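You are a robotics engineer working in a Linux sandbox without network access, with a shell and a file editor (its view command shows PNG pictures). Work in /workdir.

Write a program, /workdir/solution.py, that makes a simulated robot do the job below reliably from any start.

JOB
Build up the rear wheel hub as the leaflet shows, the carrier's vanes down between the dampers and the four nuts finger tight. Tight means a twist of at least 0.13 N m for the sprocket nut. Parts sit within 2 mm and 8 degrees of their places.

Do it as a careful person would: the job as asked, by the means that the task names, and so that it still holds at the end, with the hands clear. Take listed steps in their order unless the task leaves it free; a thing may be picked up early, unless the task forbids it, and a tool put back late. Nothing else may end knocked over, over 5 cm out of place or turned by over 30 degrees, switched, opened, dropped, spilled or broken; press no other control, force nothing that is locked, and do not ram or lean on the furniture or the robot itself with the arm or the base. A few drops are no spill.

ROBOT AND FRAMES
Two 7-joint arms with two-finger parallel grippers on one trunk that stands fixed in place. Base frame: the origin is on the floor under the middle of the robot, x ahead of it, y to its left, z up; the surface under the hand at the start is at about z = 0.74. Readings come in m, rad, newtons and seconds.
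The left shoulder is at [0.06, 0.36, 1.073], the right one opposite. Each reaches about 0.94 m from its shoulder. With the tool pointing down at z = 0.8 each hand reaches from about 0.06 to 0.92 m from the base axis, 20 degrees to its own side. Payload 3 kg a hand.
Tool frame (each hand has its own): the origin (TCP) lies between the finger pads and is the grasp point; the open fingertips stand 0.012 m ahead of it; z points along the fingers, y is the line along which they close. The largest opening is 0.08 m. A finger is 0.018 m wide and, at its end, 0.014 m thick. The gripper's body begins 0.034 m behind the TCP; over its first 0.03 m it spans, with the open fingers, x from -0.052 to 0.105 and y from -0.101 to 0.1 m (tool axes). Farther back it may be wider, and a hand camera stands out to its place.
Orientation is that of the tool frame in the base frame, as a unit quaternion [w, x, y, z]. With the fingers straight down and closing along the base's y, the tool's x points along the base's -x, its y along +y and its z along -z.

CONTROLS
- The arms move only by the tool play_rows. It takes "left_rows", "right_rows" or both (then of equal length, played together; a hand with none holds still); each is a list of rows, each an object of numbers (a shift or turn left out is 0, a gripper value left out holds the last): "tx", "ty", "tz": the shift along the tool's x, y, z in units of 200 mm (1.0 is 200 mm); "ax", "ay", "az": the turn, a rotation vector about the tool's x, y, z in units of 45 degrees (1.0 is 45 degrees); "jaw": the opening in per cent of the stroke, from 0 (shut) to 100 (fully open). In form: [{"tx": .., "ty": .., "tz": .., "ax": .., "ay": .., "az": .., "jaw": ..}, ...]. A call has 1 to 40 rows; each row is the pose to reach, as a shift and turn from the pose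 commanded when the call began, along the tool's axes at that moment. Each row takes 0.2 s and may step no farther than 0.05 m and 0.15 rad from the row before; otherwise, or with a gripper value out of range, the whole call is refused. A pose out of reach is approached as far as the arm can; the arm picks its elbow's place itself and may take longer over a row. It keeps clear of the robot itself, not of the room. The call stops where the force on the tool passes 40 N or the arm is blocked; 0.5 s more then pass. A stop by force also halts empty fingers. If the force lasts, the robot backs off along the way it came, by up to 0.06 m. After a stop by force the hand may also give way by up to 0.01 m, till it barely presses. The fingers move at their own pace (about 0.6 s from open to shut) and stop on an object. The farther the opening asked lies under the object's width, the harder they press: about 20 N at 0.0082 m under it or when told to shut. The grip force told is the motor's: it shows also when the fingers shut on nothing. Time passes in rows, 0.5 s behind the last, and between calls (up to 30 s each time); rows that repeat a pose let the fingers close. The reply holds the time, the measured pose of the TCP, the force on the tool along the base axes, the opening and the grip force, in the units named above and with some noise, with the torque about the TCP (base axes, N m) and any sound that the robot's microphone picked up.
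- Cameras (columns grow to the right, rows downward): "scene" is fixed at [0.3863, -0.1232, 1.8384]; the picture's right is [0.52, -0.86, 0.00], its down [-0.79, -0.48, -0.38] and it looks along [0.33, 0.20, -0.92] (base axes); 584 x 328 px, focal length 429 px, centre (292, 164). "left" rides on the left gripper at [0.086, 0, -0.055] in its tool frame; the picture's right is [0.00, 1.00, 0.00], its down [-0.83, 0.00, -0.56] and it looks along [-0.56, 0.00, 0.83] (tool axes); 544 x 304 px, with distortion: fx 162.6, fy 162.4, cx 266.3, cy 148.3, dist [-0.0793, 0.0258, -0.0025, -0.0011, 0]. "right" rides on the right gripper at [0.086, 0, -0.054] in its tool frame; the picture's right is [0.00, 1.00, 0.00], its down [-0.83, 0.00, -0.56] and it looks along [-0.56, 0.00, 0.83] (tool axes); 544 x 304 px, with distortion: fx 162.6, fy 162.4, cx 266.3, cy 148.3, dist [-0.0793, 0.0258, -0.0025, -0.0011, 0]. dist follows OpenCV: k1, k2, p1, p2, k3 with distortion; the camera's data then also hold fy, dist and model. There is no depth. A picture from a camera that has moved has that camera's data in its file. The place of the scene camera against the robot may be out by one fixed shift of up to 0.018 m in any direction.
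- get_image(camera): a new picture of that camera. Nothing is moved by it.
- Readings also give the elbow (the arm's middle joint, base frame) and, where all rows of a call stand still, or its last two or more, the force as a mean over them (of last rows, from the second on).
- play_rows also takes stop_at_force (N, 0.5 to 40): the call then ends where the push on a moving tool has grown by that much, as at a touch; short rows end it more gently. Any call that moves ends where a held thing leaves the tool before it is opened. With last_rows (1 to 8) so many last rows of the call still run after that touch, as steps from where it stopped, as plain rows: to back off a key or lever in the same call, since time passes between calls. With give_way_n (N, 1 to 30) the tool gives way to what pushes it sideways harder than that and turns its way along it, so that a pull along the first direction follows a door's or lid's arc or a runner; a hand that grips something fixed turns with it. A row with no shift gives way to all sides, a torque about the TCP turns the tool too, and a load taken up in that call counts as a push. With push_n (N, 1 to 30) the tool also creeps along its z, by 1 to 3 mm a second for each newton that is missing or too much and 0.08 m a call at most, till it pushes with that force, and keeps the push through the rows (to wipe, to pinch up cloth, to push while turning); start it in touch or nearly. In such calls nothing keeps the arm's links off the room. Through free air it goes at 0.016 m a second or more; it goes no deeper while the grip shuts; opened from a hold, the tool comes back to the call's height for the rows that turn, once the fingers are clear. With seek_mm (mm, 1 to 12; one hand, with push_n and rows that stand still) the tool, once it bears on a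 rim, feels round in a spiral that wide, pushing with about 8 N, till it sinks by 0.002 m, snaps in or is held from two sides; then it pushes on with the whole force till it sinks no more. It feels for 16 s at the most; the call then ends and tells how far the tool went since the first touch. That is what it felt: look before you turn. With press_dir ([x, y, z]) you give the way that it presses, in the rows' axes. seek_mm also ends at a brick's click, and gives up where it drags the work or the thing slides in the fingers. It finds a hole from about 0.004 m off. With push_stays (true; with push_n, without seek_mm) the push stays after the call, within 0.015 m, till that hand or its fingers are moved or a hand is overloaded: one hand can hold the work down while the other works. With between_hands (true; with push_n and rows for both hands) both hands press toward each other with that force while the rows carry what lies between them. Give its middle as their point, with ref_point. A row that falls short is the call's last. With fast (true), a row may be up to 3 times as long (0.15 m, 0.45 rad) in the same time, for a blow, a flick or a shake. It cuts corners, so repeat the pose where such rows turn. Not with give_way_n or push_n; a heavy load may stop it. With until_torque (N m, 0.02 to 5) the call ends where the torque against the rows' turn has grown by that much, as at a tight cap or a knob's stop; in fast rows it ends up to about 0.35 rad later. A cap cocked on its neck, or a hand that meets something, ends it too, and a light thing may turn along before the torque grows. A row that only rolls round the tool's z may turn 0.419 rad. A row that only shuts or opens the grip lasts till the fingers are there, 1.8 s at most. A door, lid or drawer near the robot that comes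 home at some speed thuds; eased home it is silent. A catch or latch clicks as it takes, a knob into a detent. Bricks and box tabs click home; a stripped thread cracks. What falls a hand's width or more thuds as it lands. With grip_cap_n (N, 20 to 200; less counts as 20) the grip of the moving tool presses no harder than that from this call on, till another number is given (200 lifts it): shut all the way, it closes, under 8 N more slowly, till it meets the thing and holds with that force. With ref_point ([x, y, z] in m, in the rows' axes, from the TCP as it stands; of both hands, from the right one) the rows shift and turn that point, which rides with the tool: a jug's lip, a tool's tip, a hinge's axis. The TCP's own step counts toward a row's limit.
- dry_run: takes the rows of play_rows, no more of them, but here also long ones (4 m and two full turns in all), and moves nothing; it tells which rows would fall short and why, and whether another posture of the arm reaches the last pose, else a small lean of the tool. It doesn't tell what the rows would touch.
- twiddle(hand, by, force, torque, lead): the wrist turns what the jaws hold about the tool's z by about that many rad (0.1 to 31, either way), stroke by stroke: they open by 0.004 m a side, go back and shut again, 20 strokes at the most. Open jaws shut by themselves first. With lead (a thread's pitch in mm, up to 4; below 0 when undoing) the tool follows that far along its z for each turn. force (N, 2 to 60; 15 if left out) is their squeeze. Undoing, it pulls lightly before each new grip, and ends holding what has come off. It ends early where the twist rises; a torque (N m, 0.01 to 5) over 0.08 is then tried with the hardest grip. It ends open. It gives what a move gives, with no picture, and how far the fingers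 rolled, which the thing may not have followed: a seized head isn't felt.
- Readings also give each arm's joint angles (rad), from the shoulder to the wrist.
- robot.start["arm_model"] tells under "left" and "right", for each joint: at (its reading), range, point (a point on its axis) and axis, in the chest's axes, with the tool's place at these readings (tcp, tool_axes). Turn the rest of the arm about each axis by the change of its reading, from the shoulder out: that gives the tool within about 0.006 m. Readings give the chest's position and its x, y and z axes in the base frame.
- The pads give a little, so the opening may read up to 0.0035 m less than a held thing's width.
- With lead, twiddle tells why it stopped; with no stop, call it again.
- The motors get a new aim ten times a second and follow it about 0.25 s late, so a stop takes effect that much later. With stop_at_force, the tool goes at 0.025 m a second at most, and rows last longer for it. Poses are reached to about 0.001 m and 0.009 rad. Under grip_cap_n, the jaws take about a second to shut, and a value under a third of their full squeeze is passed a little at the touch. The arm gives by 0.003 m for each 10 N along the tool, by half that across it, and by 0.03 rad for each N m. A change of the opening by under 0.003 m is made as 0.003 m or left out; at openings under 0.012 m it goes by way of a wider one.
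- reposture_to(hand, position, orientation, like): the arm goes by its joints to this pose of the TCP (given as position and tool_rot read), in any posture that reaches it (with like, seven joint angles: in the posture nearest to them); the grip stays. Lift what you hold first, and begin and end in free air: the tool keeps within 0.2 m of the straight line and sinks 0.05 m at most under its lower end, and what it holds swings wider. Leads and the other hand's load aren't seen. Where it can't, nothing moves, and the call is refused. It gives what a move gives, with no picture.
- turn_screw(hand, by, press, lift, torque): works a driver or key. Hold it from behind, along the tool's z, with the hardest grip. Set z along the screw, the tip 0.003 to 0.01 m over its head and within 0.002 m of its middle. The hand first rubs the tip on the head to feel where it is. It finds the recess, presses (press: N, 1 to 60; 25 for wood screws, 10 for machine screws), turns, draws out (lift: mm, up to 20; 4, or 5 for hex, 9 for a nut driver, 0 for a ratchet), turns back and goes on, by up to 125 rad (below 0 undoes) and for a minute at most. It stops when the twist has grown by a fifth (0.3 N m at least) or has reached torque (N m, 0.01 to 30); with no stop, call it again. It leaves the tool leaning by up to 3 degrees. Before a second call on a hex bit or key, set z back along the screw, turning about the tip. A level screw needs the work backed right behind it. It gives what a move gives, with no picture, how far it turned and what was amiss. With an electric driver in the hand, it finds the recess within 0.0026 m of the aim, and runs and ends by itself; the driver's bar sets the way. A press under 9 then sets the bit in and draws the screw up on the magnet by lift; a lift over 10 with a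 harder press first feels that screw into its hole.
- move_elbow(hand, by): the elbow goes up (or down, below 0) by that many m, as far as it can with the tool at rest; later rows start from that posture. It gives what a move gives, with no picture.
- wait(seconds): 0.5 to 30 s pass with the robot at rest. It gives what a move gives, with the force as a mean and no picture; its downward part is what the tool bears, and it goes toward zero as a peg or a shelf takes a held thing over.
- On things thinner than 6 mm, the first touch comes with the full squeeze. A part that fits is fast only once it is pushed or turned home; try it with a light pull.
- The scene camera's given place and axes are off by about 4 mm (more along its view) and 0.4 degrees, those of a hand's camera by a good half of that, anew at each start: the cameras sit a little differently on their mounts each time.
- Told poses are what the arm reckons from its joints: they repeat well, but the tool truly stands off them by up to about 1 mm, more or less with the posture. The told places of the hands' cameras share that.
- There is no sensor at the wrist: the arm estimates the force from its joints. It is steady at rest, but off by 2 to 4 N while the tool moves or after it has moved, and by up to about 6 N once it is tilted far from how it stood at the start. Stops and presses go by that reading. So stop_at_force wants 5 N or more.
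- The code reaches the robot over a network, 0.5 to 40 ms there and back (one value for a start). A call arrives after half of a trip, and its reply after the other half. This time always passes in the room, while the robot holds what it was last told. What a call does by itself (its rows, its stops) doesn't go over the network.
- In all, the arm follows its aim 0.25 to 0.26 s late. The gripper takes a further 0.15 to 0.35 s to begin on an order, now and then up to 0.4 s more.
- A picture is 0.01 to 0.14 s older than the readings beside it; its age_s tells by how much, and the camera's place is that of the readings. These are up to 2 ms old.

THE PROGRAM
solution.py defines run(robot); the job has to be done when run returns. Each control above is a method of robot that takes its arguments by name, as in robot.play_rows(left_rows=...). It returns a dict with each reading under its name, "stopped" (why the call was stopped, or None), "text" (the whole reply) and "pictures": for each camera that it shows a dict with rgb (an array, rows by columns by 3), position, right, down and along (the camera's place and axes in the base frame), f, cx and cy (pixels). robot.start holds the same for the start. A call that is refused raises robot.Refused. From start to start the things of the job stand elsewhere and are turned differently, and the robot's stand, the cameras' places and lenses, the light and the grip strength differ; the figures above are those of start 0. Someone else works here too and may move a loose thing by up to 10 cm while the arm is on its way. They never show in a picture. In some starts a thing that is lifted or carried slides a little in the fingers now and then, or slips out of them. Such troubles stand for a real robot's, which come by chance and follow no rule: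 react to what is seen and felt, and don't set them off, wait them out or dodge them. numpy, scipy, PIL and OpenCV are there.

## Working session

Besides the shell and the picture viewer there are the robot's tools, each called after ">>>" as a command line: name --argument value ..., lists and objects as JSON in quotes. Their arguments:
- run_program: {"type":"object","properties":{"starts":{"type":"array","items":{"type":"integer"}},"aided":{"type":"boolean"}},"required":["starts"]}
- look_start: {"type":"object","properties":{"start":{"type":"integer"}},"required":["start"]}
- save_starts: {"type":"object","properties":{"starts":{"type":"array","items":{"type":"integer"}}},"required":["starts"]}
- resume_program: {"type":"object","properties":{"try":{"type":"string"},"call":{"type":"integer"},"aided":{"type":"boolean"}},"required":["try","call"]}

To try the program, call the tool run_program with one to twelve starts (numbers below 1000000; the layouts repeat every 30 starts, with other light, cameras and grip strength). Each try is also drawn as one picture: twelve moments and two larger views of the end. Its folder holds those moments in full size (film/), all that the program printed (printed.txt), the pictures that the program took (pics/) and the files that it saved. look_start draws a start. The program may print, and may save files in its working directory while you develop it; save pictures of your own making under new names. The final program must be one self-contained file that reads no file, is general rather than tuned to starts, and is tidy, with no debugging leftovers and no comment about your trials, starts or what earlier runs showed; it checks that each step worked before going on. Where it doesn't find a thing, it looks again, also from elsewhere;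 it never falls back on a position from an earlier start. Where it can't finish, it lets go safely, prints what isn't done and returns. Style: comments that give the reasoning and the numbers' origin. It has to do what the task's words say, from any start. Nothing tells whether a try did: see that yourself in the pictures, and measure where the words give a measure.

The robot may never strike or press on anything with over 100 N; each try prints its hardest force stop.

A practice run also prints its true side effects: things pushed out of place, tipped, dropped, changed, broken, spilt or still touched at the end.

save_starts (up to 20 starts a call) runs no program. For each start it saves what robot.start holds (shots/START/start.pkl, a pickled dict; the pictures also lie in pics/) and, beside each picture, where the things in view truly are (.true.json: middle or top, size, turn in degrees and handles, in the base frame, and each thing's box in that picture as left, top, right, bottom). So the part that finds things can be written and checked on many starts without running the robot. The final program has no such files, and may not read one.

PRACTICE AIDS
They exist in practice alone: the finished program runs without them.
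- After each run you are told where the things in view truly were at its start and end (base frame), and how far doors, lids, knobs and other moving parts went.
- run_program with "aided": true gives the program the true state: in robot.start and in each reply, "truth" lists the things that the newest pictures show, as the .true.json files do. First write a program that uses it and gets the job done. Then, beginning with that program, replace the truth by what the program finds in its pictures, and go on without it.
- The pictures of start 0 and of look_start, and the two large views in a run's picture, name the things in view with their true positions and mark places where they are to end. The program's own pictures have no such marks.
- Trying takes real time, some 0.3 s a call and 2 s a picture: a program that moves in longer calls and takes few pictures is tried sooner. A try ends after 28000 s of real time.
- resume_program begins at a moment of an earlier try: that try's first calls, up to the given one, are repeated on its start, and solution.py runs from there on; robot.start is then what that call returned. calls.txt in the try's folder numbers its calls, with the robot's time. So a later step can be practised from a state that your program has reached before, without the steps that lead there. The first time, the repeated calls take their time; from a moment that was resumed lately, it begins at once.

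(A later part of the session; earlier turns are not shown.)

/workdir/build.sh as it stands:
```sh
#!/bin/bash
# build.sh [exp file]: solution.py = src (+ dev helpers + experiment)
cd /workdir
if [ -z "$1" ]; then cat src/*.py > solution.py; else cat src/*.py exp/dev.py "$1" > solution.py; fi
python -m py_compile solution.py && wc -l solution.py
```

```bash
cd /workdir; sed -n 1,330p src/60_job.py
```

```text
# ---------------------------------------------------------------- the job

# The leaflet's steps, with the seats in the hub's frame. A pocket's middle lies 44 from the axle and a stud 54.1;
# the heights are those of each part's top, added up from the parts under it.
STUDS = [turn(z=90 * k) @ shift(x=54.1) for k in range(4)]
STEPS = [
    (BEARING, [shift(z=7.0)]),
    (DAMPER, [turn(z=side * angle) @ shift(44, 0, 8.9) for angle in (22.5, 67.5, 112.5, 157.5) for side in (1, -1)]),
    (CARRIER, [shift(z=16.5)]),
    (SPROCKET, [shift(z=22.5)]),
    (WASHER, [stud @ shift(z=25.7) for stud in STUDS]),
    (NUT, [stud @ shift(z=36.7) for stud in STUDS]),
    (COLLAR, [shift(z=50.7)]),
]
LOOKOUT = HUB_HEIGHT + 95   # the TCP over the table, where the empty fingers pass 20 over the axle
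SPOTS = [(x, y) for x in (650, 800) for y in (-450, -270, -90, 90, 270, 450)]   # from these the whole bench is seen
PITCH = 1.5                 # of the studs' thread
TIGHT = 0.16                # N m: a quarter more than the job asks of a nut
RESTING = (5, 5, 1, 0.3, 0.3, 5)    # the slack of a fit for a part that stands level at a known height


class Setback(Exception):
    """An attempt went wrong in a way that another one may mend."""


class Stuck(Exception):
    """The job can't go on."""


@dataclass(eq=False)
class Part:
    """A loose part, as it was last seen."""
    shape: Shape
    pose: np.ndarray
    share: float = 1.0      # of its edges that were found
    misses: int = 0         # how often the hand has gone for it
    blocked: tuple = ()     # the hand's yaws at which the fingers met something or got no hold
    laid: bool = False      # whether the hand has put it there


@dataclass(eq=False)
class Plan:
    """How to take a part: the strain of it, the arm, the tool's pose on the part, and the openings before and after."""
    cost: float
    part: Part
    arm: Arm = None
    grasp: np.ndarray = None
    wide: float = None
    width: float = None


class Job:
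    def __init__(self, robot):
        self.arms = [Arm(robot, 'left'), Arm(robot, 'right')]
        self.arm = None         # the one at work; the other waits at its side
        self.hub = None
        self.fitted = [(HUB, np.eye(4))]
        self.loose = []
        self.hints = {}         # for each kind of part, where one was last
        self.decoys = []        # (shape, position) where something else has passed for such a part
        self.vacant = []        # (shape, pose) where parts stood, and one can be put down
        self.stray = None       # a part that has gone astray, with the place where it was lost
        self.load = None        # the part in the hand, with the place it came from
        self.held = None        # ... its pose in the tool's frame
        self.width = None       # ... and the opening with which it was taken

    # ------------------------------------------------------------ moving

    def move(self, *targets, **options):
        stopped = self.arm.go(*targets, **options)
        if stopped:
            raise Setback(stopped)

    def travel(self, target, jaw=None):
        """The empty hand goes straight up, across over everything, and straight down. The jaws change on the way across."""
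        height = self.arm.table + LOOKOUT + (self.stray.shape.radius if self.stray else 0)
        if self.arm.aim[2, 3] < height - 5:
            self.move(at_least(self.arm.aim, height), rest=0)
        over = at_least(target, height)
        self.move(over, over, target, jaw=jaw)

    def headroom(self, tool, opening, posts, margin=10):
        """How far the tool has to rise for the hand and its load to pass over these posts, and over any unseen damper."""
        points = np.pad(carry(tool, hand_outline(opening)), ((0, 0), (0, 1)))
        if self.load:
            points = np.vstack([points, np.r_[self.load.shape.foot(tool @ self.held), self.load.shape.radius]])
        over = np.linalg.norm(points[:, None, :2] - posts[:, :2], axis=-1) < posts[:, 2] + points[:, 3:] + 9
        tops = np.where(over, posts[:, 3], 0).max(1).clip(self.arm.table + DAMPER.depth)
        return (tops + margin - points[:, 2]).max()

    def route(self, start, end, vias):
        """Poses that turn the wrist at the start, and then skim over everything to the end."""
        arm, posts = self.arm, np.array(self.posts(but=self.load))
        corners = [shift(z=end[2, 3] - start[2, 3]) @ start]
        for place in (start[:2, 3], *vias):
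            swing = arm.bearing_to(place) - arm.bearing_to(end[:2, 3])
            corners.append(arm.within_reach(upright((*place, end[2, 3]), swing) @ shift(*-end[:3, 3]) @ end, 712))
        poses = corners[:1] + [pose for leg in zip(corners, corners[1:] + [end]) for pose in arm.path(*leg, 32)]
        # There is one rise and one fall, a step early and a step late, since the arm cuts corners.
        needs = maximum_filter([pose[2, 3] + self.headroom(pose, arm.opening, posts) for pose in poses], 3)
        heights = np.minimum(np.maximum.accumulate(needs), np.maximum.accumulate(needs[::-1])[::-1])
        return [shift(z=height - pose[2, 3]) @ pose for pose, height in zip(poses, heights)]

    def bring(self, target):
        """Carries the load low, round the axle and away from the table's edge, so that a slip does little harm."""
        inward = apart(target, self.hub) < apart(self.arm.aim, self.hub)
        far, near = (self.arm.aim, target) if inward else (target, self.arm.aim)
        x, y, _ = near[:3, 3] - self.hub[:3, 3]
        ring = [point for point in circle(53, 12, self.hub[:2, 3], math.degrees(math.atan2(y, x)))]
        arcs = [[ring[side * k] for k in range(count, 0, -1)] for side in (1, -1) for count in range(1, 6)]
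        risk = lambda poses: sum((pose[2, 3] - TABLE) ** 2 * (1 + max(0.0, BENCH[0] + 70 - pose[0, 3]) / 20) for pose in poses)
        poses = min((self.route(far, near, vias) for vias in [[], *arcs]), key=risk)
        self.move(*poses[::1 if inward else -1], target)

    def park(self):
        self.travel(tool_at((600, 480 * self.arm.sign, 950), 0), STROKE)
        self.arm.parked = True

    def use(self, arm):
        for other in self.arms:
            if other is not arm and not other.parked:
                self.arm = other
                self.park()
        self.arm, arm.parked = arm, False

    def nearer_arm(self, position):
        return self.arms[0] if position[1] > 0 else self.arms[1]

    def lower(self, target, pace=3.0):
        """Goes down till it touches something. Returns how far short of the target it is."""
        for _ in range(2):      # the force reading also jumps by itself; a true touch comes again
            stopped = self.arm.go(target, pace=pace, stop_at_force=7)
            short = self.arm.tool[2, 3] - target[2, 3]
            if not stopped or short < 1.5:
                break
        return short

    def feel(self, position, yaw, opening, clear):
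        """The height of what the fingertips meet, coming down from clear over this position."""
        self.move(tool_at(position + (TIP + clear) * UP, yaw), jaw=opening, rest=3)
        self.lower(tool_at(position + (TIP - clear) * UP, yaw), 2)
        return self.arm.tool[2, 3] - TIP

    # ------------------------------------------------------------ looking

    def look_from(self, place, yaw=0):
        self.use(self.nearer_arm(place))
        self.travel(self.arm.within_reach(tool_at((*place, self.arm.table + LOOKOUT), yaw)), STROKE)
        return self.arm.look()

    def free_seats(self, shape):
        seats = next(seats for kind, seats in STEPS if kind is shape)
        return [seat for seat in seats if not any(kind is shape and apart(seat, pose) < 5 for kind, pose in self.fitted)]

    def known(self, shape):
        return [part for part in self.loose if part.shape is shape]

    def unseen(self, shape):
        """Whether fewer loose parts of this kind are known than there must be."""
        return len(self.known(shape)) < len(self.free_seats(shape))

    def letdowns(self, shape, position):
        """How often such a part has been expected here in vain."""
        return sum(kind is shape and math.dist(position[:2], place[:2]) < 8 for kind, place in self.decoys)

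    def survey(self, near, shapes):
        """Notes the loose parts of these kinds that stand level about this place."""
        view = self.look_from((np.clip(near[0] - 20, 620, 790), np.clip(near[1], -500, 500)))
        bulk = [carry_solid(self.hub, block(circle(HUB.radius, 16), -HUB_HEIGHT, 0))]
        for shape in sorted(shapes, key=lambda shape: -shape.radius):
            # Details of a larger part can pass for a small one. Only the sprocket has room under it.
            taken = [(self.hub, 90)] + [(part.pose, part.shape.radius + 4) for part in self.loose
                                        if shape.radius + 2 < part.shape.radius < SPROCKET.radius]
            allowed = lambda p: (all(math.dist(p[:2], pose[:2, 3]) > room for pose, room in taken)
                                 and not view.hidden(p[None], bulk)[0] and not self.letdowns(shape, p))
            for pose, share in find(shape, view, self.arm.table + shape.tops[0], len(self.free_seats(shape)) + 1, allowed):
                same = [part for part in self.known(shape) if apart(part.pose, pose) < max(shape.radius, 15)]
                if not same:
                    self.loose.append(Part(shape, pose, share))
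                elif share > same[0].share:
                    same[0].pose, same[0].share = pose, share

    def candidates(self, shape):
        """The likeliest loose parts of this kind."""
        if not self.known(shape):
            self.survey(self.hints[shape], [shape])
        if not self.known(shape):
            self.stray = Part(shape, upright((*self.hints[shape], self.arm.table + shape.depth)))
            raise Setback(f'no {shape.name} is in sight')
        promise = lambda part: part.share - 0.15 * part.misses - math.dist(part.pose[:2, 3], self.hints[shape]) / 1000
        return sorted(self.known(shape), key=promise)[-len(self.free_seats(shape)):]

    def face(self):
        """The uppermost large part of the hub, by which it is located, with all that hides it; and that part's seat."""
        shape, seat = [(shape, seat) for shape, seat in self.fitted if shape.large][-1]
        return replace(shape, solids=[solid for other, pose in self.fitted for solid in other.solids_at(inverse(seat) @ pose)]), seat

    def see_hub(self, view):
        """Corrects the hub's pose by a picture. Tells whether it is about where it was."""
        shape, seat = self.face()
        height = self.arm.table + HUB_HEIGHT
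        poses = turned(shape, levelled(self.hub, height) @ seat, 1)
        load = self.load.shape.solids_at(view.tool @ self.held) if self.load else []
        pose = identify(shape, poses, [view], 6, (5, 5, 0.3, 0.3, 0.3, 5), load)
        if pose is not None:
            self.hub = levelled(pose @ inverse(seat), height)
        return pose is not None

    def find_hub(self):
        shape, seat = self.face()
        last = upright((BENCH[1] - 200, 0, 0)) if self.hub is None else self.hub
        for yaw in (0, 50, -50):
            for place in [last[:2, 3] - (20, 0), *sorted(SPOTS, key=lambda spot: math.dist(spot, last[:2, 3]))]:
                view = self.look_from(place, yaw)
                for pose, _ in find(shape, view, self.arm.table + HUB_HEIGHT + seat[2, 3], 1, lambda p: True, yaw_of(last @ seat)):
                    self.hub = pose @ inverse(seat)
                    return
        raise Stuck('the hub is not to be found')

    def check_hub(self, yaw=None):
        """Looks at the hub with the empty hand from right over it, where errors of the arm are those of the placing."""
        arm = self.arm
        for _ in range(3):
            self.use(arm)
            position = levelled(self.hub, arm.table + LOOKOUT)[:3, 3]
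            self.travel(arm.within_reach(tool_at(position, arm.bearing_to(position) if yaw is None else yaw)), STROKE)
            view = arm.look()
            if self.see_hub(view):
                return view
            self.find_hub()
        raise Stuck('the hub is not seen clearly')

    # ------------------------------------------------------------ setting up

    def calibrate(self, position, turns):
        """Learns the camera's mount from views of the hub with the hand turned by these angles."""
        arm, views = self.arm, []
        for angle in turns:
            self.travel(tool_at(position, arm.bearing_to(position) + arm.sign * angle), STROKE)
            views.append(arm.look())
        hub = fit_mount(arm, views, self.hub)
        if hub is None:
            raise Setback('the hub is not where it was')
        # An eighth of a turn swaps the tall ribs and the low ones, which a single view may confuse.
        fits = [refine(HUB, hub @ turn(z=angle), views, RESTING) for angle in (0, 45)]
        self.hub = levelled(max(fits, key=lambda fit: fit[1])[0])

    def drag(self, goal):
        """Shuts the fingers on the hub and slides it over the table to this place."""
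        arm, way = self.arm, np.r_[goal - self.hub[:2, 3], 0]
        jaw = arm.opening
        arm.set_jaw(0)
        if not 2 < arm.opening < jaw - 4:
            raise Setback('the fingers missed the hub')
        lag = 7 * unit(way)     # the arm gives by this much under the pull
        start = arm.aim
        self.move(shift(*lag) @ start, shift(*way + lag) @ start, shift(*way) @ start, pace=2.5, free=False)
        arm.set_jaw(jaw)
        self.hub = shift(*way) @ self.hub
        self.find_hub()

    def pull_hub(self):
        """The hub stands too far out for an upright hand, so it is drawn nearer by one of its ribs.

        At the goal its foot is still on the table, and the left hand reaches the farthest stud.
        """
        goal = np.array([638.0, np.clip(self.hub[1, 3], -108, 108)])
        if abs(goal - self.hub[:2, 3]).max() < 14:
            return True
        self.use(self.nearer_arm(self.hub[:3, 3]))
        arm = self.arm
        self.calibrate(levelled(self.hub, arm.table + LOOKOUT)[:3, 3] - 80 * heading(arm.bearing_to(self.hub[:3, 3])), (60, 0, -60))
        # The fingertips go into the pockets on both sides of the rib. The lean keeps the palm off the axle.
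        grasp = upright(self.hub[:3, 3], wrapped(yaw_of(self.hub), 90)) @ tool_at((-46, 0, 0), 0, 20)
        self.travel(shift(z=30) @ grasp, 14)
        self.lower(shift(z=-12) @ grasp, 2)
        self.move(shift(z=1) @ arm.aim, free=False)     # leaning on the hub would brake it
        self.drag(goal)
        return False

    def gauge(self, arm):
        """Calibrates an arm's camera all round the hub, and its heights by touching the hub's rim."""
        self.use(arm)
        self.calibrate(levelled(self.hub, arm.table + LOOKOUT)[:3, 3], (90, 0, -90, -180))
        yaw = arm.bearing_to(self.hub[:3, 3])
        rim = self.hub[:3, 3] - 62 * heading(yaw)
        self.travel(tool_at(rim + 75 * UP, yaw), 0)
        felt = self.feel(rim, yaw, 0, 15)
        if abs(felt - self.hub[2, 3]) > 12:
            raise Setback('the rim is not where it was seen')
        arm.mount = shift(z=self.hub[2, 3] - felt) @ arm.mount
        arm.table, self.hub = felt - HUB_HEIGHT, levelled(self.hub, felt)
        return True

    def set_up(self):
        self.find_hub()
        start = self.hub[1, 3]
        self.persist('bring the hub within reach', self.pull_hub)
        # The trays stand to either side of where the hub was.
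        for arm in self.arms:
            self.persist('gauge the hub', lambda: self.gauge(arm))
            for x in (710, 810):
                self.survey((x, start + 280 * arm.sign), HANDLING)
        for shape in HANDLING:
            self.hints[shape] = 740, start + (280 if shape in (DAMPER, WASHER, NUT) else -280)

    # ------------------------------------------------------------ taking a part

    def standing(self, but=None):
        """All that is known to stand about, as (shape, pose)."""
        return [(shape, self.hub @ seat) for shape, seat in self.fitted] + [(part.shape, part.pose) for part in self.loose if part is not but]

    def posts(self, but=None):
        return [post for shape, pose in self.standing(but) for post in shape.posts_at(pose)]

    def seating(self, arm, shape, held, seat):
        """The easiest of the ways in which a held part can sit in this seat: its strain, and the part's pose on the hub."""
        handling, axle = HANDLING[shape], self.posts()[:1] if shape is DAMPER else []

        def cost(pose):
            tool = self.hub @ pose @ shift(z=handling.release) @ inverse(held)
            # A nut is turned clockwise by half a turn from there.
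            return strain(arm, tool, handling.wide, axle) + (shape is NUT) * abs(arm.roll(tool) - 90) / 10
        return min(((cost(pose), pose) for pose in alike(shape, seat)), key=lambda option: option[0])

    def parking(self, arm, part, held):
        """The easiest way to stand a held part on a free spot: its strain, and the tool's pose there.
```

```bash
cd /workdir; sed -n 331,800p src/60_job.py
```

```text
        A part that is held on its side is turned up as far as the hand can lean, and then falls on its face.
        """
        shape, posts, options = part.shape, self.posts(but=part), []
        # A large part needs its own place, and the sprocket's stand suits no other.
        spots = [(kind, pose) for kind, pose in self.vacant if (kind is shape or not shape.large and kind is not SPROCKET)
                 and all(math.dist(pose[:2, 3], post[:2]) > post[2] + 0.7 * shape.radius for post in posts)]
        spots.sort(key=lambda spot: apart(spot[1], part.pose) + 3 * max(0.0, 220 - apart(spot[1], self.hub)))
        level = wrapped(math.degrees(math.atan2(-held[0, 2], -held[2, 2])) - 10, 180) + 10
        for lean in {np.clip(level, *limits) for limits in ((-10, 25), (-20, 35), (-40, 45))}:
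            for kind, pose in spots[:2]:
                for yaw in range(0, 360, 15):
                    tool = tool_at((0, 0, 0), yaw_of(pose) + yaw, lean)
                    tool = shift(*kind.foot(pose) - shape.foot(tool @ held)) @ tool
                    askew = min(lean_of(tool @ held), 180 - lean_of(tool @ held))
                    options.append((strain(arm, tool, HANDLING[shape].wide, posts) + askew / 3 + max(0.0, askew - 40), tool))
        return min(options, key=lambda option: option[0], default=(math.inf, None))

    def plan(self, part, grasps, goal):
        """The easiest way to take the part and put it down, of which goal(arm, held) tells the strain."""
        posts, options = self.posts(but=part), []
        for arm in self.arms:
            for grasp, width, against in grasps:
                tool = part.pose @ grasp
                # A part that gives trouble may lie in a tight place: the fingers then open less, and try other ways round.
                wide = width + 8 if part.misses % 3 == 2 else max(width + 12, HANDLING[part.shape].wide)
                tried = sum(math.exp(-abs(wrapped(tool_yaw(tool) - yaw, 180)) / 15) for yaw in part.blocked)
                cost = strain(arm, tool, wide, posts) + against + 30 * tried + arm.stretch(tool) / 200
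                options.append(Plan(cost, part, arm, grasp, wide, width))
        best = Plan(math.inf, part)
        for plan in sorted(options, key=lambda plan: plan.cost)[:120]:
            if plan.cost < best.cost:
                plan.cost += goal(plan.arm, inverse(plan.grasp))[0]
                best = min(best, plan, key=lambda plan: plan.cost)
        return best

    def examine(self, part, views, span, steps):
        """Fits the part to the near pictures, on whatever it may be lying."""
        shape, eye, fits = part.shape, views[0].pose[:3, 3], []
        for top in shape.tops:
            sight = part.pose[:3, 3] - eye
            pose = upright(eye + sight * (self.arm.table + top - eye[2]) / sight[2], yaw_of(part.pose))
            fits.append(match(shape, turned(shape, pose, steps), views, span, RESTING))
        pose, share = max(fits, key=lambda fit: fit[1])
        if share < shape.sure:
            self.loose.remove(part)
            self.decoys.append((shape, part.pose[:3, 3]))
            self.survey(part.pose[:2, 3], [shape])
            if self.unseen(shape):
                self.stray = part
            raise Setback(f'the {shape.name} is not where it was')
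        part.pose = levelled(pose)

    def grip(self, plan, deeper, slack):
        """Lowers the fingers round the part and shuts them. The opening has to be within slack of the plan's."""
        part, arm, tool = plan.part, plan.arm, plan.part.pose @ plan.grasp
        name, blocked = part.shape.name, part.blocked
        part.blocked += (tool_yaw(tool),)
        # A tray's rim, or the table under a flat part, lets the fingertips down less far.
        short = self.lower(shift(z=-deeper) @ tool)
        if short - deeper > HANDLING[part.shape].spare:
            raise Setback(f'the fingers met something by the {name}')
        if short > 1.5:
            self.move(at_least(arm.aim, arm.tool[2, 3] + 0.5), free=False)
        self.move(arm.aim, jaw=0, rest=0)
        if not max(plan.width - 1.5 - slack, 1) < arm.opening < plan.width + slack:
            raise Setback(f'the grip on the {name} is {arm.opening:.1f} wide')
        # The fingers centre the part between them; along the pads it stays where it was.
        miss = (inverse(arm.tool) @ tool)[:3, 3]
        part.blocked, self.hints[part.shape] = blocked, part.pose[:2, 3]
        self.load, self.held, self.width = part, shift(miss[0], 0, miss[2]) @ inverse(plan.grasp), arm.opening

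    def take(self, plan):
        """Takes a part that stands level. Tells whether it was seen to sit in the fingers as planned."""
        part, arm, grasp = plan.part, plan.arm, plan.grasp
        part.misses += 1
        self.use(arm)
        # From a little beyond, the camera looks down more steeply, so an error in height tells less on the place.
        tool = part.pose @ grasp
        spots = [shift(*beyond * heading(tool_yaw(tool)) + over * UP) @ tool for beyond, over in ((40, 45), (20, 60), (0, 80))]
        self.travel(next((spot for spot in spots if strain(arm, spot, STROKE, self.posts()) < plan.cost + 3), spots[-1]), STROKE)
        views = [arm.look()]
        self.examine(part, views, 12, 2)
        self.move(shift(z=25) @ part.pose @ grasp, jaw=plan.wide, rest=2)
        views.append(arm.look())
        self.examine(part, views, 3, 0)
        self.grip(plan, 0, 1.5)
        self.loose.remove(part)
        if part.shape is not WASHER:    # a washer would not lie level on its peg again
            self.vacant.append((part.shape, part.pose))
        seen = self.see_load(arm.look(), lifted=False)
        self.move(shift(z=20) @ arm.aim, pace=10, rest=0)
        return seen

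    def put_down(self):
        """Stands the load on a free spot, and returns it."""
        part, arm = self.load, self.arm
        cost, tool = self.parking(arm, part, self.held)
        if cost == math.inf:
            tool = part.pose @ inverse(self.held)
        self.bring(shift(z=12) @ tool)
        self.lower(shift(z=-4) @ tool)
        self.load, pose = None, levelled(arm.tool @ self.held)
        arm.set_jaw(arm.opening + 12)
        return Part(part.shape, pose, laid=True)

    def fetch(self, shape, seat):
        """Takes a part so that it can go into the seat."""
        goal = lambda arm, held: self.seating(arm, shape, held, seat)
        # Those next to the hub go first, since it grows into the hand's way.
        rank = lambda plan: plan.cost + 10 * plan.part.misses + min(apart(plan.part.pose, self.hub), 220) / 5
        plan = min((self.plan(part, HANDLING[shape].grasps(), goal) for part in self.candidates(shape)), key=rank)
        if plan.cost == math.inf or plan.part.misses > 3:
            self.loose.remove(plan.part)
            self.stray, plan.part.misses = plan.part, 6
            raise Setback(f'the {shape.name} lies awkwardly')
        if shape.large:     # it will hide most of the hub
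            self.use(plan.arm)
            self.check_hub(tool_yaw(self.hub @ goal(plan.arm, inverse(plan.grasp))[1] @ plan.grasp))
        # A washer can hang aslant on its peg, and would then spring out of the fingers at the stud.
        if not self.take(plan) and shape is WASHER and not plan.part.laid:
            raise Setback('the washer is not level in the fingers')

    # ------------------------------------------------------------ fitting a part

    def check_grip(self):
        if abs(self.arm.opening - self.width) > 3:
            raise Setback(f'the {self.load.shape.name} has slipped')

    def see_load(self, view, lifted=True):
        """Corrects the part's pose in the hand by a picture. Tells whether it was made out there.

        One picture can't tell a shift toward the camera from a drop. So the place along the pads is
        settled before the part is lifted, and what changes after that is taken for a slide downward.
        """
        self.check_grip()
        shape = self.load.shape
        frame = upright((view.tool @ self.held)[:3, 3], tool_yaw(view.tool))
        drops, level, down = (range(-2, 9), 0.05, 3) if lifted else ([0], 0.4, 0.3)
        spin = 2 if shape.large else 0.02       # the pads square a part with flat sides
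        poses = [shift(z=-drop) @ inverse(frame) @ view.tool @ self.held for drop in drops]
        pose, share = match(shape, poses, [view.seen_from(frame)], 0, (level, level, down, 0.1, 0.3, spin))
        seen = share > 0.4      # a dark part may show too few of its edges between the dark fingers
        if seen:
            self.held = inverse(view.tool) @ frame @ pose
        return seen

    def over(self, seat, height, nearer=0.0):
        """The tool's pose that has the part this far over its seat, and so much nearer to the camera's side."""
        tool = self.hub @ seat @ shift(z=height) @ inverse(self.held)
        return shift(*-nearer * heading(tool_yaw(tool))) @ tool

    def sight(self):
        """Looks at the part and at the hub under it."""
        view = self.arm.look()
        self.see_load(view)
        if not self.load.shape.large and not self.see_hub(view):
            raise Setback('the hub is not seen clearly')

    def insert(self, seat):
        """Brings the part down to where it is let go."""
        arm, shape = self.arm, self.load.shape
        handling = HANDLING[shape]
        self.bring(self.over(seat, handling.entry + 8))
        # A picture tells least along its line of sight, so that is where further attempts are spread.
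        for attempt, spread in enumerate((0.0, 0.7, -0.7)):
            self.sight()
            # Slowly while it finds its way on, then as fast as a guarded move goes.
            heights = handling.entry + 3, max(handling.entry - 8, handling.release), handling.release
            start, first, goal = (self.over(seat, height, handling.nearer + spread) for height in heights)
            self.move(start, pace=10)
            arm.home_in(start, 0.4, 3)
            if self.lower(first, 2) > 1.8 and attempt:
                arm.press(12, 1.0, seek_mm=3)
            if arm.tool[2, 3] - first[2, 3] < 1.8:
                # A large part goes in unseen, so it has to be felt landing.
                beyond = (handling.release + 5) * shape.large
                short = self.lower(shift(z=-beyond) @ goal) - beyond if first[2, 3] - goal[2, 3] > 1 else 0.0
                if beyond and short < 2.5 - beyond:
                    raise Setback(f'the hub is not under the {shape.name}')
                if short < 1.8:
                    return
            self.check_grip()
            clear = self.over(seat, handling.entry + 8)
            self.move(at_least(arm.aim, clear[2, 3]), clear, pace=10)
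        raise Setback(f'the {shape.name} does not go in')

    def spin(self, angle, sink=0.0, **options):
        """Rolls the hand. Tells whether the twist has stopped it."""
        rows = math.ceil(abs(angle) / 23.5)     # a row may roll by 24 degrees
        poses = [self.arm.aim @ shift(z=sink * k / rows) @ turn(z=angle * k / rows) for k in range(1, rows + 1)]
        stopped = self.arm.play(poses, **options)
        if stopped and 'torque' not in stopped:
            raise Setback(stopped)
        return bool(stopped)

    def screw(self, seat):
        """Runs the nut down by half turns, till it stays put and the fingers ride over its corners.

        That takes the grip (about 20 N) times the nut's side (9.8 mm): 0.2 N m, and more with friction.
        The twist that the wrist tells is too noisy to go by alone, but one more stroke has to confirm it.
        """
        arm, height, stays_put = self.arm, HANDLING[NUT].release, False
        self.move(self.over(seat, height - 0.8), free=False)
        flats, grasp = arm.opening, tool_at(HANDLING[NUT].grips[0][0], tool_yaw(inverse(self.held)))
        for _ in range(22):     # 13 half turns take it down
            tight = False
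            if stays_put:
                tight, stays_put = self.spin(180, until_torque=TIGHT), False
            else:
                # Toward the end the opening is read at two angles 30 degrees apart, one of which is near a corner.
                for angle in (150, 30) if height < 3 else (180,):
                    self.spin(angle, PITCH * angle / 360)
                    stays_put |= arm.opening > flats + 1.2
            arm.set_jaw(25)
            if tight:
                return
            self.spin(-180)
            arm.correct_aim()
            height = max(height - PITCH / 2, 0.0)
            self.move(self.hub @ seat @ shift(z=height) @ grasp, rest=0)
            arm.set_jaw(0)
        raise Setback('the nut does not get tight')

    def verify(self, shape, seat):
        """Feels for the part's top, which also presses it home. The bearing is out of the fingers' reach and is looked at."""
        handling, yaw = HANDLING[shape], tool_yaw(self.arm.aim)
        if handling.probe:
            opening, level = handling.probe
            top = (self.hub @ seat)[:3, 3] + level * UP
            self.move(tool_at(top + (TIP + 12) * UP, yaw), pace=10, rest=0)
            error = self.feel(top, yaw, opening, 12) - top[2]
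            if error > 2:
                self.arm.press(25, 1.0)
                error = self.feel(top, yaw, opening, 12) - top[2]
        else:
            view = self.check_hub()
            poses = [self.hub @ seat @ shift(z=z) for z in range(0, 61, 4)]
            pose = identify(shape, poses, [view], 2, (0.5, 0.5, 5, 1, 1, 1), HUB.solids_at(self.hub))
            error = -math.inf if pose is None else pose[2, 3] - poses[0][2, 3]
        if abs(error) > 2:
            raise Setback(f'the {shape.name} is not in its seat')
        self.fitted.append((shape, seat))
        self.stray = None

    def fit(self, shape, seat):
        self.fetch(shape, seat)
        seat = self.seating(self.arm, shape, self.held, seat)[1]
        self.insert(seat)
        origin = self.load.pose
        self.load, self.stray = None, Part(shape, self.hub @ seat)      # till it is found to sit there
        if shape is NUT:
            self.screw(seat)
        else:
            self.arm.set_jaw(self.width + 11)
        self.verify(shape, seat)
        if shape is WASHER:     # its empty peg can pass for one
            self.decoys.append((shape, origin[:3, 3]))

    # ------------------------------------------------------------ mishaps

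    def look_around(self, shape, place):
        """Pictures of this place from four sides, from as near as a stray part of this kind lets the hand come."""
        self.use(self.nearer_arm(place))
        arm, posts, views = self.arm, np.array(self.posts()), []
        for angle in (90, 0, -90, -180):
            tool = arm.within_reach(tool_at((*place[:2], TABLE), arm.bearing_to(place) + arm.sign * angle))
            self.travel(arm.within_reach(shift(z=self.headroom(tool, STROKE, posts, 15 + 1.2 * shape.radius)) @ tool), STROKE)
            views.append(arm.look())
        return views

    def locate(self, shape, place, merit):
        """The best fit of a stray part of this kind within 100 of this place."""
        near = [(kind, pose) for kind, pose in self.standing() if math.dist(pose[:2, 3], place[:2]) < 170 + kind.radius]
        others = [solid for kind, pose in near for solid in kind.solids_at(pose)] + [np.r_[UP, self.arm.table][None]]
        bulk = [carry_solid(self.hub, block(circle(HUB.radius - 8, 12), -23, 0))]
        posts, tray, plain = self.posts(), self.arm.table + 12, shape.sure + 0.1

        def possible(middle):
            """It has to rest on something, and to be no part that is known."""
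            under = [top for x, y, radius, top in posts if math.dist((x, y), middle[:2]) < radius + shape.radius / 2]
            return (middle[2] < max([tray, *under]) + min(shape.radius, 40)
                    and all(kind.large or math.dist(middle, kind.middle(pose)) > 0.7 * kind.radius for kind, pose in near))

        # What is lost right over a seat falls into it, or hangs on the way there.
        views, fits = self.look_around(shape, place), [(upright((*place[:2], tray)), 0.0)]
        for seat in self.free_seats(shape):
            if math.dist((self.hub @ seat)[:2, 3], place[:2]) < 15:
                poses = [self.hub @ seat @ shift(z=height) for height in np.linspace(0, HANDLING[shape].entry, 3)]
                fits += [match_tumbled(shape, shape.middle(pose), views, others, [pose]) for pose in poses]
        # Next to its like, a part only stands out once their edges are left aside.
        for pictures in (views, [view.without(near) for view in views]):
            for middle in list(filter(possible, leads(shape, pictures, place, (tray - 12 + shape.depth / 2, tray + 135), bulk)))[:5]:
                if max(map(merit, fits)) < plain:
                    fits.append(match_tumbled(shape, middle, pictures, others))
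        pose, share = max(fits, key=merit)
        middle = shape.middle(pose)
        if share > 0.3 and (share < plain or math.dist(middle[:2], place[:2]) > 25):      # it shows best from right over it
            return match_tumbled(shape, middle, self.look_around(shape, middle), others, [pose])
        return pose, share

    def track_down(self, part):
        """The pose of a stray part. It is sought where it was lost and then all over the bench; the longer that takes, the
        fainter a find will do. None, if all parts of its kind are known after all."""
        shape, lost, fits = part.shape, part.shape.middle(part.pose)[:2], []
        merit = lambda fit: fit[1] - 0.05 * self.letdowns(shape, shape.middle(fit[0])) - math.dist(fit[0][:2, 3], lost) / 3000
        places = sorted([*SPOTS, *circle(40, 3, self.hub[:2, 3])], key=lambda spot: math.dist(spot, lost))
        for count, place in enumerate([lost, *places]):
            fits.append(self.locate(shape, place, merit))
            best = max(fits, key=merit)
            if merit(best) > max(0.3, min(0.5, shape.sure, part.share - 0.1) - 0.04 * count):
                part.share = best[1]
                return best[0]
            if not self.unseen(shape):
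                return None
        raise Stuck(f'the {shape.name} is not to be found')

    def make_room(self, part):
        """Slides the hub, by its axle, away from a part that lies too near it for the hand."""
        goals = [goal for goal in circle(35, 24, self.hub[:2, 3])       # it has to stay on the table and in both hands' reach
                 if goal[0] > BENCH[0] + 65 and all(math.dist(goal, arm.shoulder[:2]) < 752 for arm in self.arms)]
        room = lambda place: math.dist(place, part.pose[:2, 3])
        goal, now = max(goals, key=room, default=self.hub[:2, 3]), room(self.hub[:2, 3])
        on_hub = part.shape.foot(part.pose)[2] > self.arm.table + 7 and now < 113      # its foot is 10 thick and 160 square
        if on_hub or not now + 10 < room(goal) < 190:
            raise Stuck(f'the {part.shape.name} lies where the hand cannot take it')
        self.use(self.nearer_arm(self.hub[:3, 3]))
        self.check_hub()
        self.travel(tool_at(self.hub[:3, 3] + (AXLE_TOP - 11) * UP, tool_yaw(self.arm.aim)), 34)
        self.drag(goal)

    def retrieve(self):
        """Finds the stray part, and makes it ready to be taken."""
        part, shape = self.stray, self.stray.shape
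        pose = self.track_down(part)
        if pose is None:
            self.stray = None
            return
        part.pose, level = pose, lean_of(pose) < 8
        for seat in self.free_seats(shape):     # it may have fallen right into one
            miss = difference(pose, self.hub @ seat)
            square = abs(wrapped(miss[5], shape.period or 1)) < 8
            if level and square and shape is not NUT and abs(miss[:3]).max() < 2:
                self.fitted.append((shape, seat))
                self.stray = None
                return
        if level and part.misses < 4 and any(abs(pose[2, 3] - self.arm.table - top) < 2.5 for top in shape.tops):
            self.loose.append(replace(part, pose=levelled(pose)))
            self.stray = None
            return
        plan = self.plan(part, HANDLING[shape].rough_grasps(shape, pose), lambda arm, held: self.parking(arm, part, held))
        if plan.cost == math.inf and part.share > shape.sure:
            return self.make_room(part)
        self.decoys.append((shape, shape.middle(pose)))     # till the fingers have hold of it
        part.misses += 1
        if plan.cost == math.inf:
            raise Setback(f'what may be the {shape.name} is out of reach')
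        self.use(plan.arm)
        self.travel(shift(z=30) @ pose @ plan.grasp, plan.wide)
        self.grip(plan, 6, 5)
        self.decoys.pop()
        self.stray = None
        self.stray = self.put_down()

    def let_go(self):
        """Puts down what the hand holds, and draws the hand up."""
        arm = self.arm
        try:
            if self.load and arm.opening > self.width - 3:
                self.loose.append(self.put_down())
        finally:
            if self.load:
                self.load, self.stray = None, Part(self.load.shape, arm.tool @ self.held)
            arm.set_jaw(arm.opening + 10)
            arm.go(at_least(arm.aim, arm.table + LOOKOUT))

    def persist(self, what, attempt, tries=40):
        """Repeats the attempt till it tells that all is done. After a setback things are put in order first."""
        upset = False
        for _ in range(tries):
            try:
                if upset:
                    self.let_go()
                    if self.stray:
                        self.retrieve()
                    upset = bool(self.stray)
                    if not upset:
                        self.check_hub()
                elif attempt():
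                    return
            except Setback as why:
                print(f'Trying again to {what}: {why}')
                upset = True
        raise Stuck(f'could not {what}')

    def fit_next(self, shape):
        """Fills one seat. Tells whether all of this kind are filled."""
        for seat in self.free_seats(shape)[:1]:
            self.fit(shape, seat)
        return not self.free_seats(shape)

    def build(self):
        self.set_up()
        for shape, _ in STEPS:
            self.persist(f'fit a {shape.name}', lambda: self.fit_next(shape))

    def finish(self):
        if self.load:
            self.let_go()
        self.use(self.arm)
        self.park()


def run(robot):
    job = Job(robot)
    try:
        job.build()
    except (Stuck, Setback, robot.Refused) as why:
        print('Stopped:', why)
    try:
        job.finish()
    except (Setback, robot.Refused) as why:
        print('The hands could not be cleared:', why)
    undone = [f'{len(job.free_seats(shape))} x {shape.name}' for shape, _ in STEPS if job.free_seats(shape)]
    print('Not fitted: ' + ', '.join(undone) if undone else 'The hub is built up and the nuts are tight.')
```

```bash
cd /workdir; ls runs | tail -15; cat exp/dev.py; cat exp/slips.py; cat exp/none.py; cat dev/cfg.sh
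```

```text
037_start69
037_start70
037_start71
037_start72
037_start73
038_start67
039_start67
040_start67
041_start67
042_start67
043_start67
044_start67
045_start67
046_start67
047_start67


# ======== development helpers
import pickle, os, sys, time, traceback
LOG, FITS, TR = [], [], open('trace.txt', 'w')
COUNT = [0]
def tr(*a): print(*a, file=TR, flush=True)
_print = print
def print(*a, **k):
    _print(*a, **k)
    if 'file' not in k: _print('>>>', *a, file=TR, flush=True)
_look, _play, _refine, _run = Arm.look, Arm.play, refine, run
def fmt(T): return '%s yaw %.2f lean %s' % (np.round(T[:3, 3], 2), yaw_of(T), np.round(np.degrees(T[:2, 2]), 2))
def look(self, tag=''):
    v = _look(self)
    tag = tag or sys._getframe(1).f_code.co_name
    LOG.append(dict(tag=tag, side=self.side, pose=v.pose.copy(), tool=v.tool.copy(), blinds=v.blinds, lens=v.lens, dist=v.distortion, image=v.image.round().clip(0, 255).astype(np.uint8), opening=self.opening, truth=LAST.get('truth')))
    v.index = len(LOG) - 1
    tr(' look', v.index, tag, 'call', COUNT[0])
    return v
def play(self, poses, jaw=None, **o):
    s = _play(self, poses, jaw, **o)
    r = self.reply
    extra = [l for l in r['text'].split('\n') if not l.startswith(('left', 'right', 'chest', 'clock', 'stopped in', 'truth'))]
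    tr('  %s c%d t%.1f n%d' % (self.side[0], COUNT[0], r['clock'], len(poses)), np.round(self.tool[:3, 3], 1), 'y%.1f' % tool_yaw(self.tool), 'err', np.round(self.tool[:3, 3] - poses[-1][:3, 3], 1), 'F', self.force, 'op %.1f/%.0f' % (self.opening, r[self.side + '_grasp_force']), o or '', (s or '')[:110], extra or '')
    return s
def refine(shape, pose, views, slack, others=(), *a, **k):
    T, q = _refine(shape, pose, views, slack, others, *a, **k)
    f = sys._getframe(1); names = []
    while f and len(names) < 4: names.append(f.f_code.co_name); f = f.f_back
    idx = [getattr(v, 'index', -1) for v in views]
    FITS.append(dict(shape=shape.name, pose=T, q=q, views=idx, poses=[v.pose.copy() for v in views], who=names))
    if ('find' not in names or q >= shape.mark.sure) and 'match_tumbled' not in names: tr('   fit#%d' % (len(FITS) - 1), shape.name, [n for n in names if n not in ('match', 'identify')][0], idx, fmt(T), 'q %.2f' % q)
    return T, q
Arm.look, Arm.play = look, play
SHAPES = {s.name: s for s in (HUB, *HANDLING)}
def keep(name, obj): pickle.dump(obj, open(name + '.pkl', 'wb'))
def fetch(run, name): return pickle.load(open('/workdir/runs/%s/%s.pkl' % (run, name), 'rb'))
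STATES = {}
def snapshot(job):
    STATES[COUNT[0]] = dict(hub=job.hub, fitted=[(s.name, p) for s, p in job.fitted], loose=[(p.shape.name, p.pose, p.share, p.misses, p.blocked) for p in job.loose], hints={s.name: h for s, h in job.hints.items()},
        vacant2=[(s.name, p) for s, p in job.vacant], decoys=[(s.name, p) for s, p in job.decoys], arm=job.arm.side, arms=[(inverse(a.told_mount) @ a.mount, a.table, a.parked) for a in job.arms])
def restore(job, run, call):
    s = fetch(run, 'states')[call]; COUNT[0] += call
    job.hub = s['hub']; job.fitted = [(SHAPES[n], p) for n, p in s['fitted']]; job.loose = [Part(SHAPES[n], *r) for n, *r in s['loose']]; job.hints = {SHAPES[n]: h for n, h in s['hints'].items()}
    job.arm = job.arms[s['arm'] == 'right']; job.vacant = [(SHAPES[n], p) for n, p in s['vacant2']] if 'vacant2' in s else [(DAMPER, p @ shift(z=24)) for p in s['vacant']]; job.decoys = [(SHAPES[n], p) for n, p in s.get('decoys', [])]; job.loose = [p for p in job.loose if p.share]
    for a, (m, t, p) in zip(job.arms, s['arms']): a.mount, a.table, a.parked = a.told_mount @ m, t, p
def wrap(name, before=None):
    f = getattr(Job, name)
    def g(self, *a, **k):
        if before: before(self, *a)
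        r = f(self, *a, **k)
        if name in ('lower', 'feel'): tr('   %s -> %.2f' % (name, r if name == 'lower' else r - a[0][2]))
        return r
    setattr(Job, name, g)
def on_fit(job, shape, seat):
    snapshot(job); tr('== fit', shape.name, np.round(seat[:3, 3]), 'call', COUNT[0], 'real %.0f' % (time.time() - T0), 'loose', ' '.join('%s%d' % (n[:3], sum(p.shape.name == n and p.share > 0 for p in job.loose)) for n in SHAPES))
wrap('fit', on_fit); wrap('lower'); wrap('feel')
_tumbled = match_tumbled
def match_tumbled(shape, middle, views, others, *g):
    T, q = _tumbled(shape, middle, views, others, *g)
    FITS.append(dict(shape=shape.name, pose=T, q=q, views=[v.index for v in views], poses=[v.pose.copy() for v in views], who=['tumbled']))
    tr('   fit#%d' % (len(FITS) - 1), shape.name, 'tumbled', views[0].index, np.round(middle), '->', np.round(shape.middle(T), 1), 'lean %.0f q %.2f' % (lean_of(T), q))
    return T, q
_plan = Job.plan
def plan(self, part, grasps, goal):
    p = _plan(self, part, grasps, goal)
    if self.stray and p.cost < math.inf:
        t = part.pose @ p.grasp; tr('   rough plan cost %.1f' % p.cost, p.arm.side, np.round(t[:3, 3]), 'yaw %.0f lean %.0f width %.1f wide %.0f' % (tool_yaw(t), lean_of(t @ DOWN), p.width, p.wide))
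    return p
Job.plan = plan
LAST = {}
T0 = time.time()
class Counting:
    def __init__(self, robot): self._r = robot; self.start = robot.start; self.Refused = robot.Refused
    def __getattr__(self, name):
        f = getattr(self._r, name)
        def g(**k):
            COUNT[0] += 1; r = f(**k); LAST.clear(); LAST.update(r); return r
        return g
def run(robot):
    robot = Counting(robot)
    for side in ('left', 'right'):
        if side not in robot.start.get('pictures', {}):
            robot.start.setdefault('pictures', {})[side] = robot.get_image(camera=side)['pictures'][side]
    try:
        globals().get('body_', _run)(robot)
    except Exception:
        print(traceback.format_exc()[-900:])
    finally:
        keep('log', LOG); keep('fits', FITS); keep('states', STATES)
        print('real %.0f s, sim %.0f s, %d calls, %d looks' % (time.time() - T0, LAST.get('clock', 0), COUNT[0], len(LOG)))


LIMIT = 2000
def body_(robot):
    """Opens the fingers at a chosen distance from the seat on the way there, and lets the program recover."""
    run, call, drops, upto = CONFIG
    job = Job(robot)
    if run: restore(job, run, call)
    else: job.set_up()
    bring = job.bring
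    def dropping(target):
        name = job.load.shape.name
        if sys._getframe(1).f_code.co_name != 'insert' or not drops.get(name): return bring(target)
        where = drops[name].pop(0)
        if where is None: return bring(target)
        got = []; mv = job.move; job.move = lambda *p, **k: got.extend(p); bring(target); job.move = mv
        far = [apart(p, target) for p in got]
        if where < 0: far, where = [apart(p @ job.held, job.hub) for p in got], -where
        n = next(i for i, d in enumerate(far) if d <= where + 1e-6)
        last = got[n].copy()
        if n and far[n - 1] > far[n]:
            last[:3, 3] += (where - far[n]) / (far[n - 1] - far[n]) * (got[n - 1][:3, 3] - got[n][:3, 3])
        job.move(*got[:n], last, *([target] if where == 0 else []))
        at = job.load.shape.middle(job.arm.tool @ job.held)
        job.arm.set_jaw(job.width + 6); job.arm.set_jaw(0)
        raise Setback('DROP %s at %s' % (where, np.round(at)))
    job.bring = dropping
    locate = job.locate
    def limited(*a):
        if time.time() - T0 > LIMIT: raise Stuck('time limit of the experiment')
        return locate(*a)
    job.locate = limited
    if upto == 'collar': job.fitted += [(NUT, seat) for seat in job.free_seats(NUT)]; job.loose = [p for p in job.loose]
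    for shape, _ in STEPS:
        if job.free_seats(shape):
            job.persist(f'fit a {shape.name}', lambda: job.fit_next(shape) or (shape.name == upto and not drops[upto]), 80)
        if shape.name == upto: break
    job.finish()

#!/bin/bash
# cfg.sh exp 'CONFIG tuple'
cd /workdir; (cat exp/$1.py; echo "CONFIG = $2") > tmp/exp.py; ./build.sh tmp/exp.py
```

```bash
cd /workdir; d=$(ls -d runs/047*); echo $d; grep -n -E '>>>|== fit|tumbled|rough plan|lower ->|Trying|passed its limit|locate|Stopped' $d/trace.txt | cut -c1-220 | head -150
```

```text
runs/047_start67
1:== fit nut [54.  0. 37.] call 429 real 4 loose hub0 bea0 dam0 car0 spr0 was0 nut4 col1
12:   lower -> 0.23
20:>>> Trying again to fit a nut: DROP 108 at [714.  23. 850.]
35:   fit#15 nut tumbled 3 [737.  41. 746.] -> [735.6  39.7 746.1] lean 0 q 0.76
49:   fit#27 nut tumbled 7 [736.  40. 746.] -> [735.6  39.7 746. ] lean 1 q 0.86
55:== fit nut [54.  0. 37.] call 472 real 74 loose hub0 bea0 dam0 car0 spr0 was0 nut4 col1
56:>>> Trying again to fit a nut: the nut lies awkwardly
71:   fit#39 nut tumbled 12 [736.  40. 746.] -> [735.6  39.7 745.8] lean 0 q 0.86
72:   rough plan cost 15.7 left [736.  42. 758.] yaw -102 lean 10 width 16.9 wide 33
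76:   lower -> 1.95
82:   lower -> 11.19
98:   fit#50 nut tumbled 16 [688. 120. 749.] -> [687.2 119.4 750.1] lean 1 q 0.95
103:== fit nut [54.  0. 37.] call 512 real 165 loose hub0 bea0 dam0 car0 spr0 was0 nut4 col1
113:   lower -> 0.89
121:>>> Trying again to fit a nut: DROP 100 at [693.  26. 847.]
136:   fit#59 nut tumbled 24 [645. -45. 830.] -> [647.4 -45.2 824.9] lean 0 q 0.00
137:   fit#70 nut tumbled 24 [677.  49. 749.] -> [675.8  48.9 749.1] lean 90 q 0.64
138:   fit#73 nut tumbled 24 [647.  -5. 818.] -> [642.   -5.2 822.7] lean 0 q 0.00
139:   fit#74 nut tumbled 24 [645. -61. 845.] -> [642.5 -58.7 849.7] lean 0 q 0.00
140:   fit#85 nut tumbled 24 [695. -49. 827.] -> [697.5 -49.1 829.8] lean 89 q 0.28
141:   fit#96 nut tumbled 24 [677.  49. 749.] -> [675.8  48.9 749.1] lean 90 q 0.64
142:   fit#97 nut tumbled 24 [645. -61. 845.] -> [644.9 -61.2 849.7] lean 0 q 0.00
143:   fit#108 nut tumbled 24 [771.  91. 746.] -> [772.   87.7 746.9] lean 58 q 0.40
144:   fit#119 nut tumbled 24 [763.  89. 746.] -> [768.4  89.4 744.3] lean 60 q 0.33
145:   fit#130 nut tumbled 24 [643.  91. 746.] -> [645.4  87.7 746.4] lean 86 q 0.38
159:   fit#142 nut tumbled 28 [676.  49. 749.] -> [675.8  48.9 749.4] lean 87 q 0.66
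160:   rough plan cost 52.0 left [674.  56. 770.] yaw -74 lean 20 width 19.7 wide 33
164:   lower -> 0.05
166:>>> Trying again to fit a nut: the grip on the nut is 0.0 wide
181:   fit#153 nut tumbled 32 [760. 145. 749.] -> [760.6 144.9 750.4] lean 75 q 0.86
195:   fit#165 nut tumbled 36 [761. 145. 750.] -> [760.1 144.9 750.8] lean 77 q 0.67
196:   rough plan cost 29.9 left [758. 141. 762.] yaw 59 lean 20 width 16.9 wide 33
201:   lower -> 2.59
207:   lower -> 6.01
223:   fit#176 nut tumbled 40 [689. 212. 749.] -> [688.6 212.6 750.1] lean 0 q 0.97
228:== fit nut [54.  0. 37.] call 608 real 390 loose hub0 bea0 dam0 car0 spr0 was0 nut4 col1
238:   lower -> -0.32
249:   lower -> 0.46
326:   lower -> 12.20
330:>>> real 562 s, sim 1288 s, 698 calls, 49 looks
```

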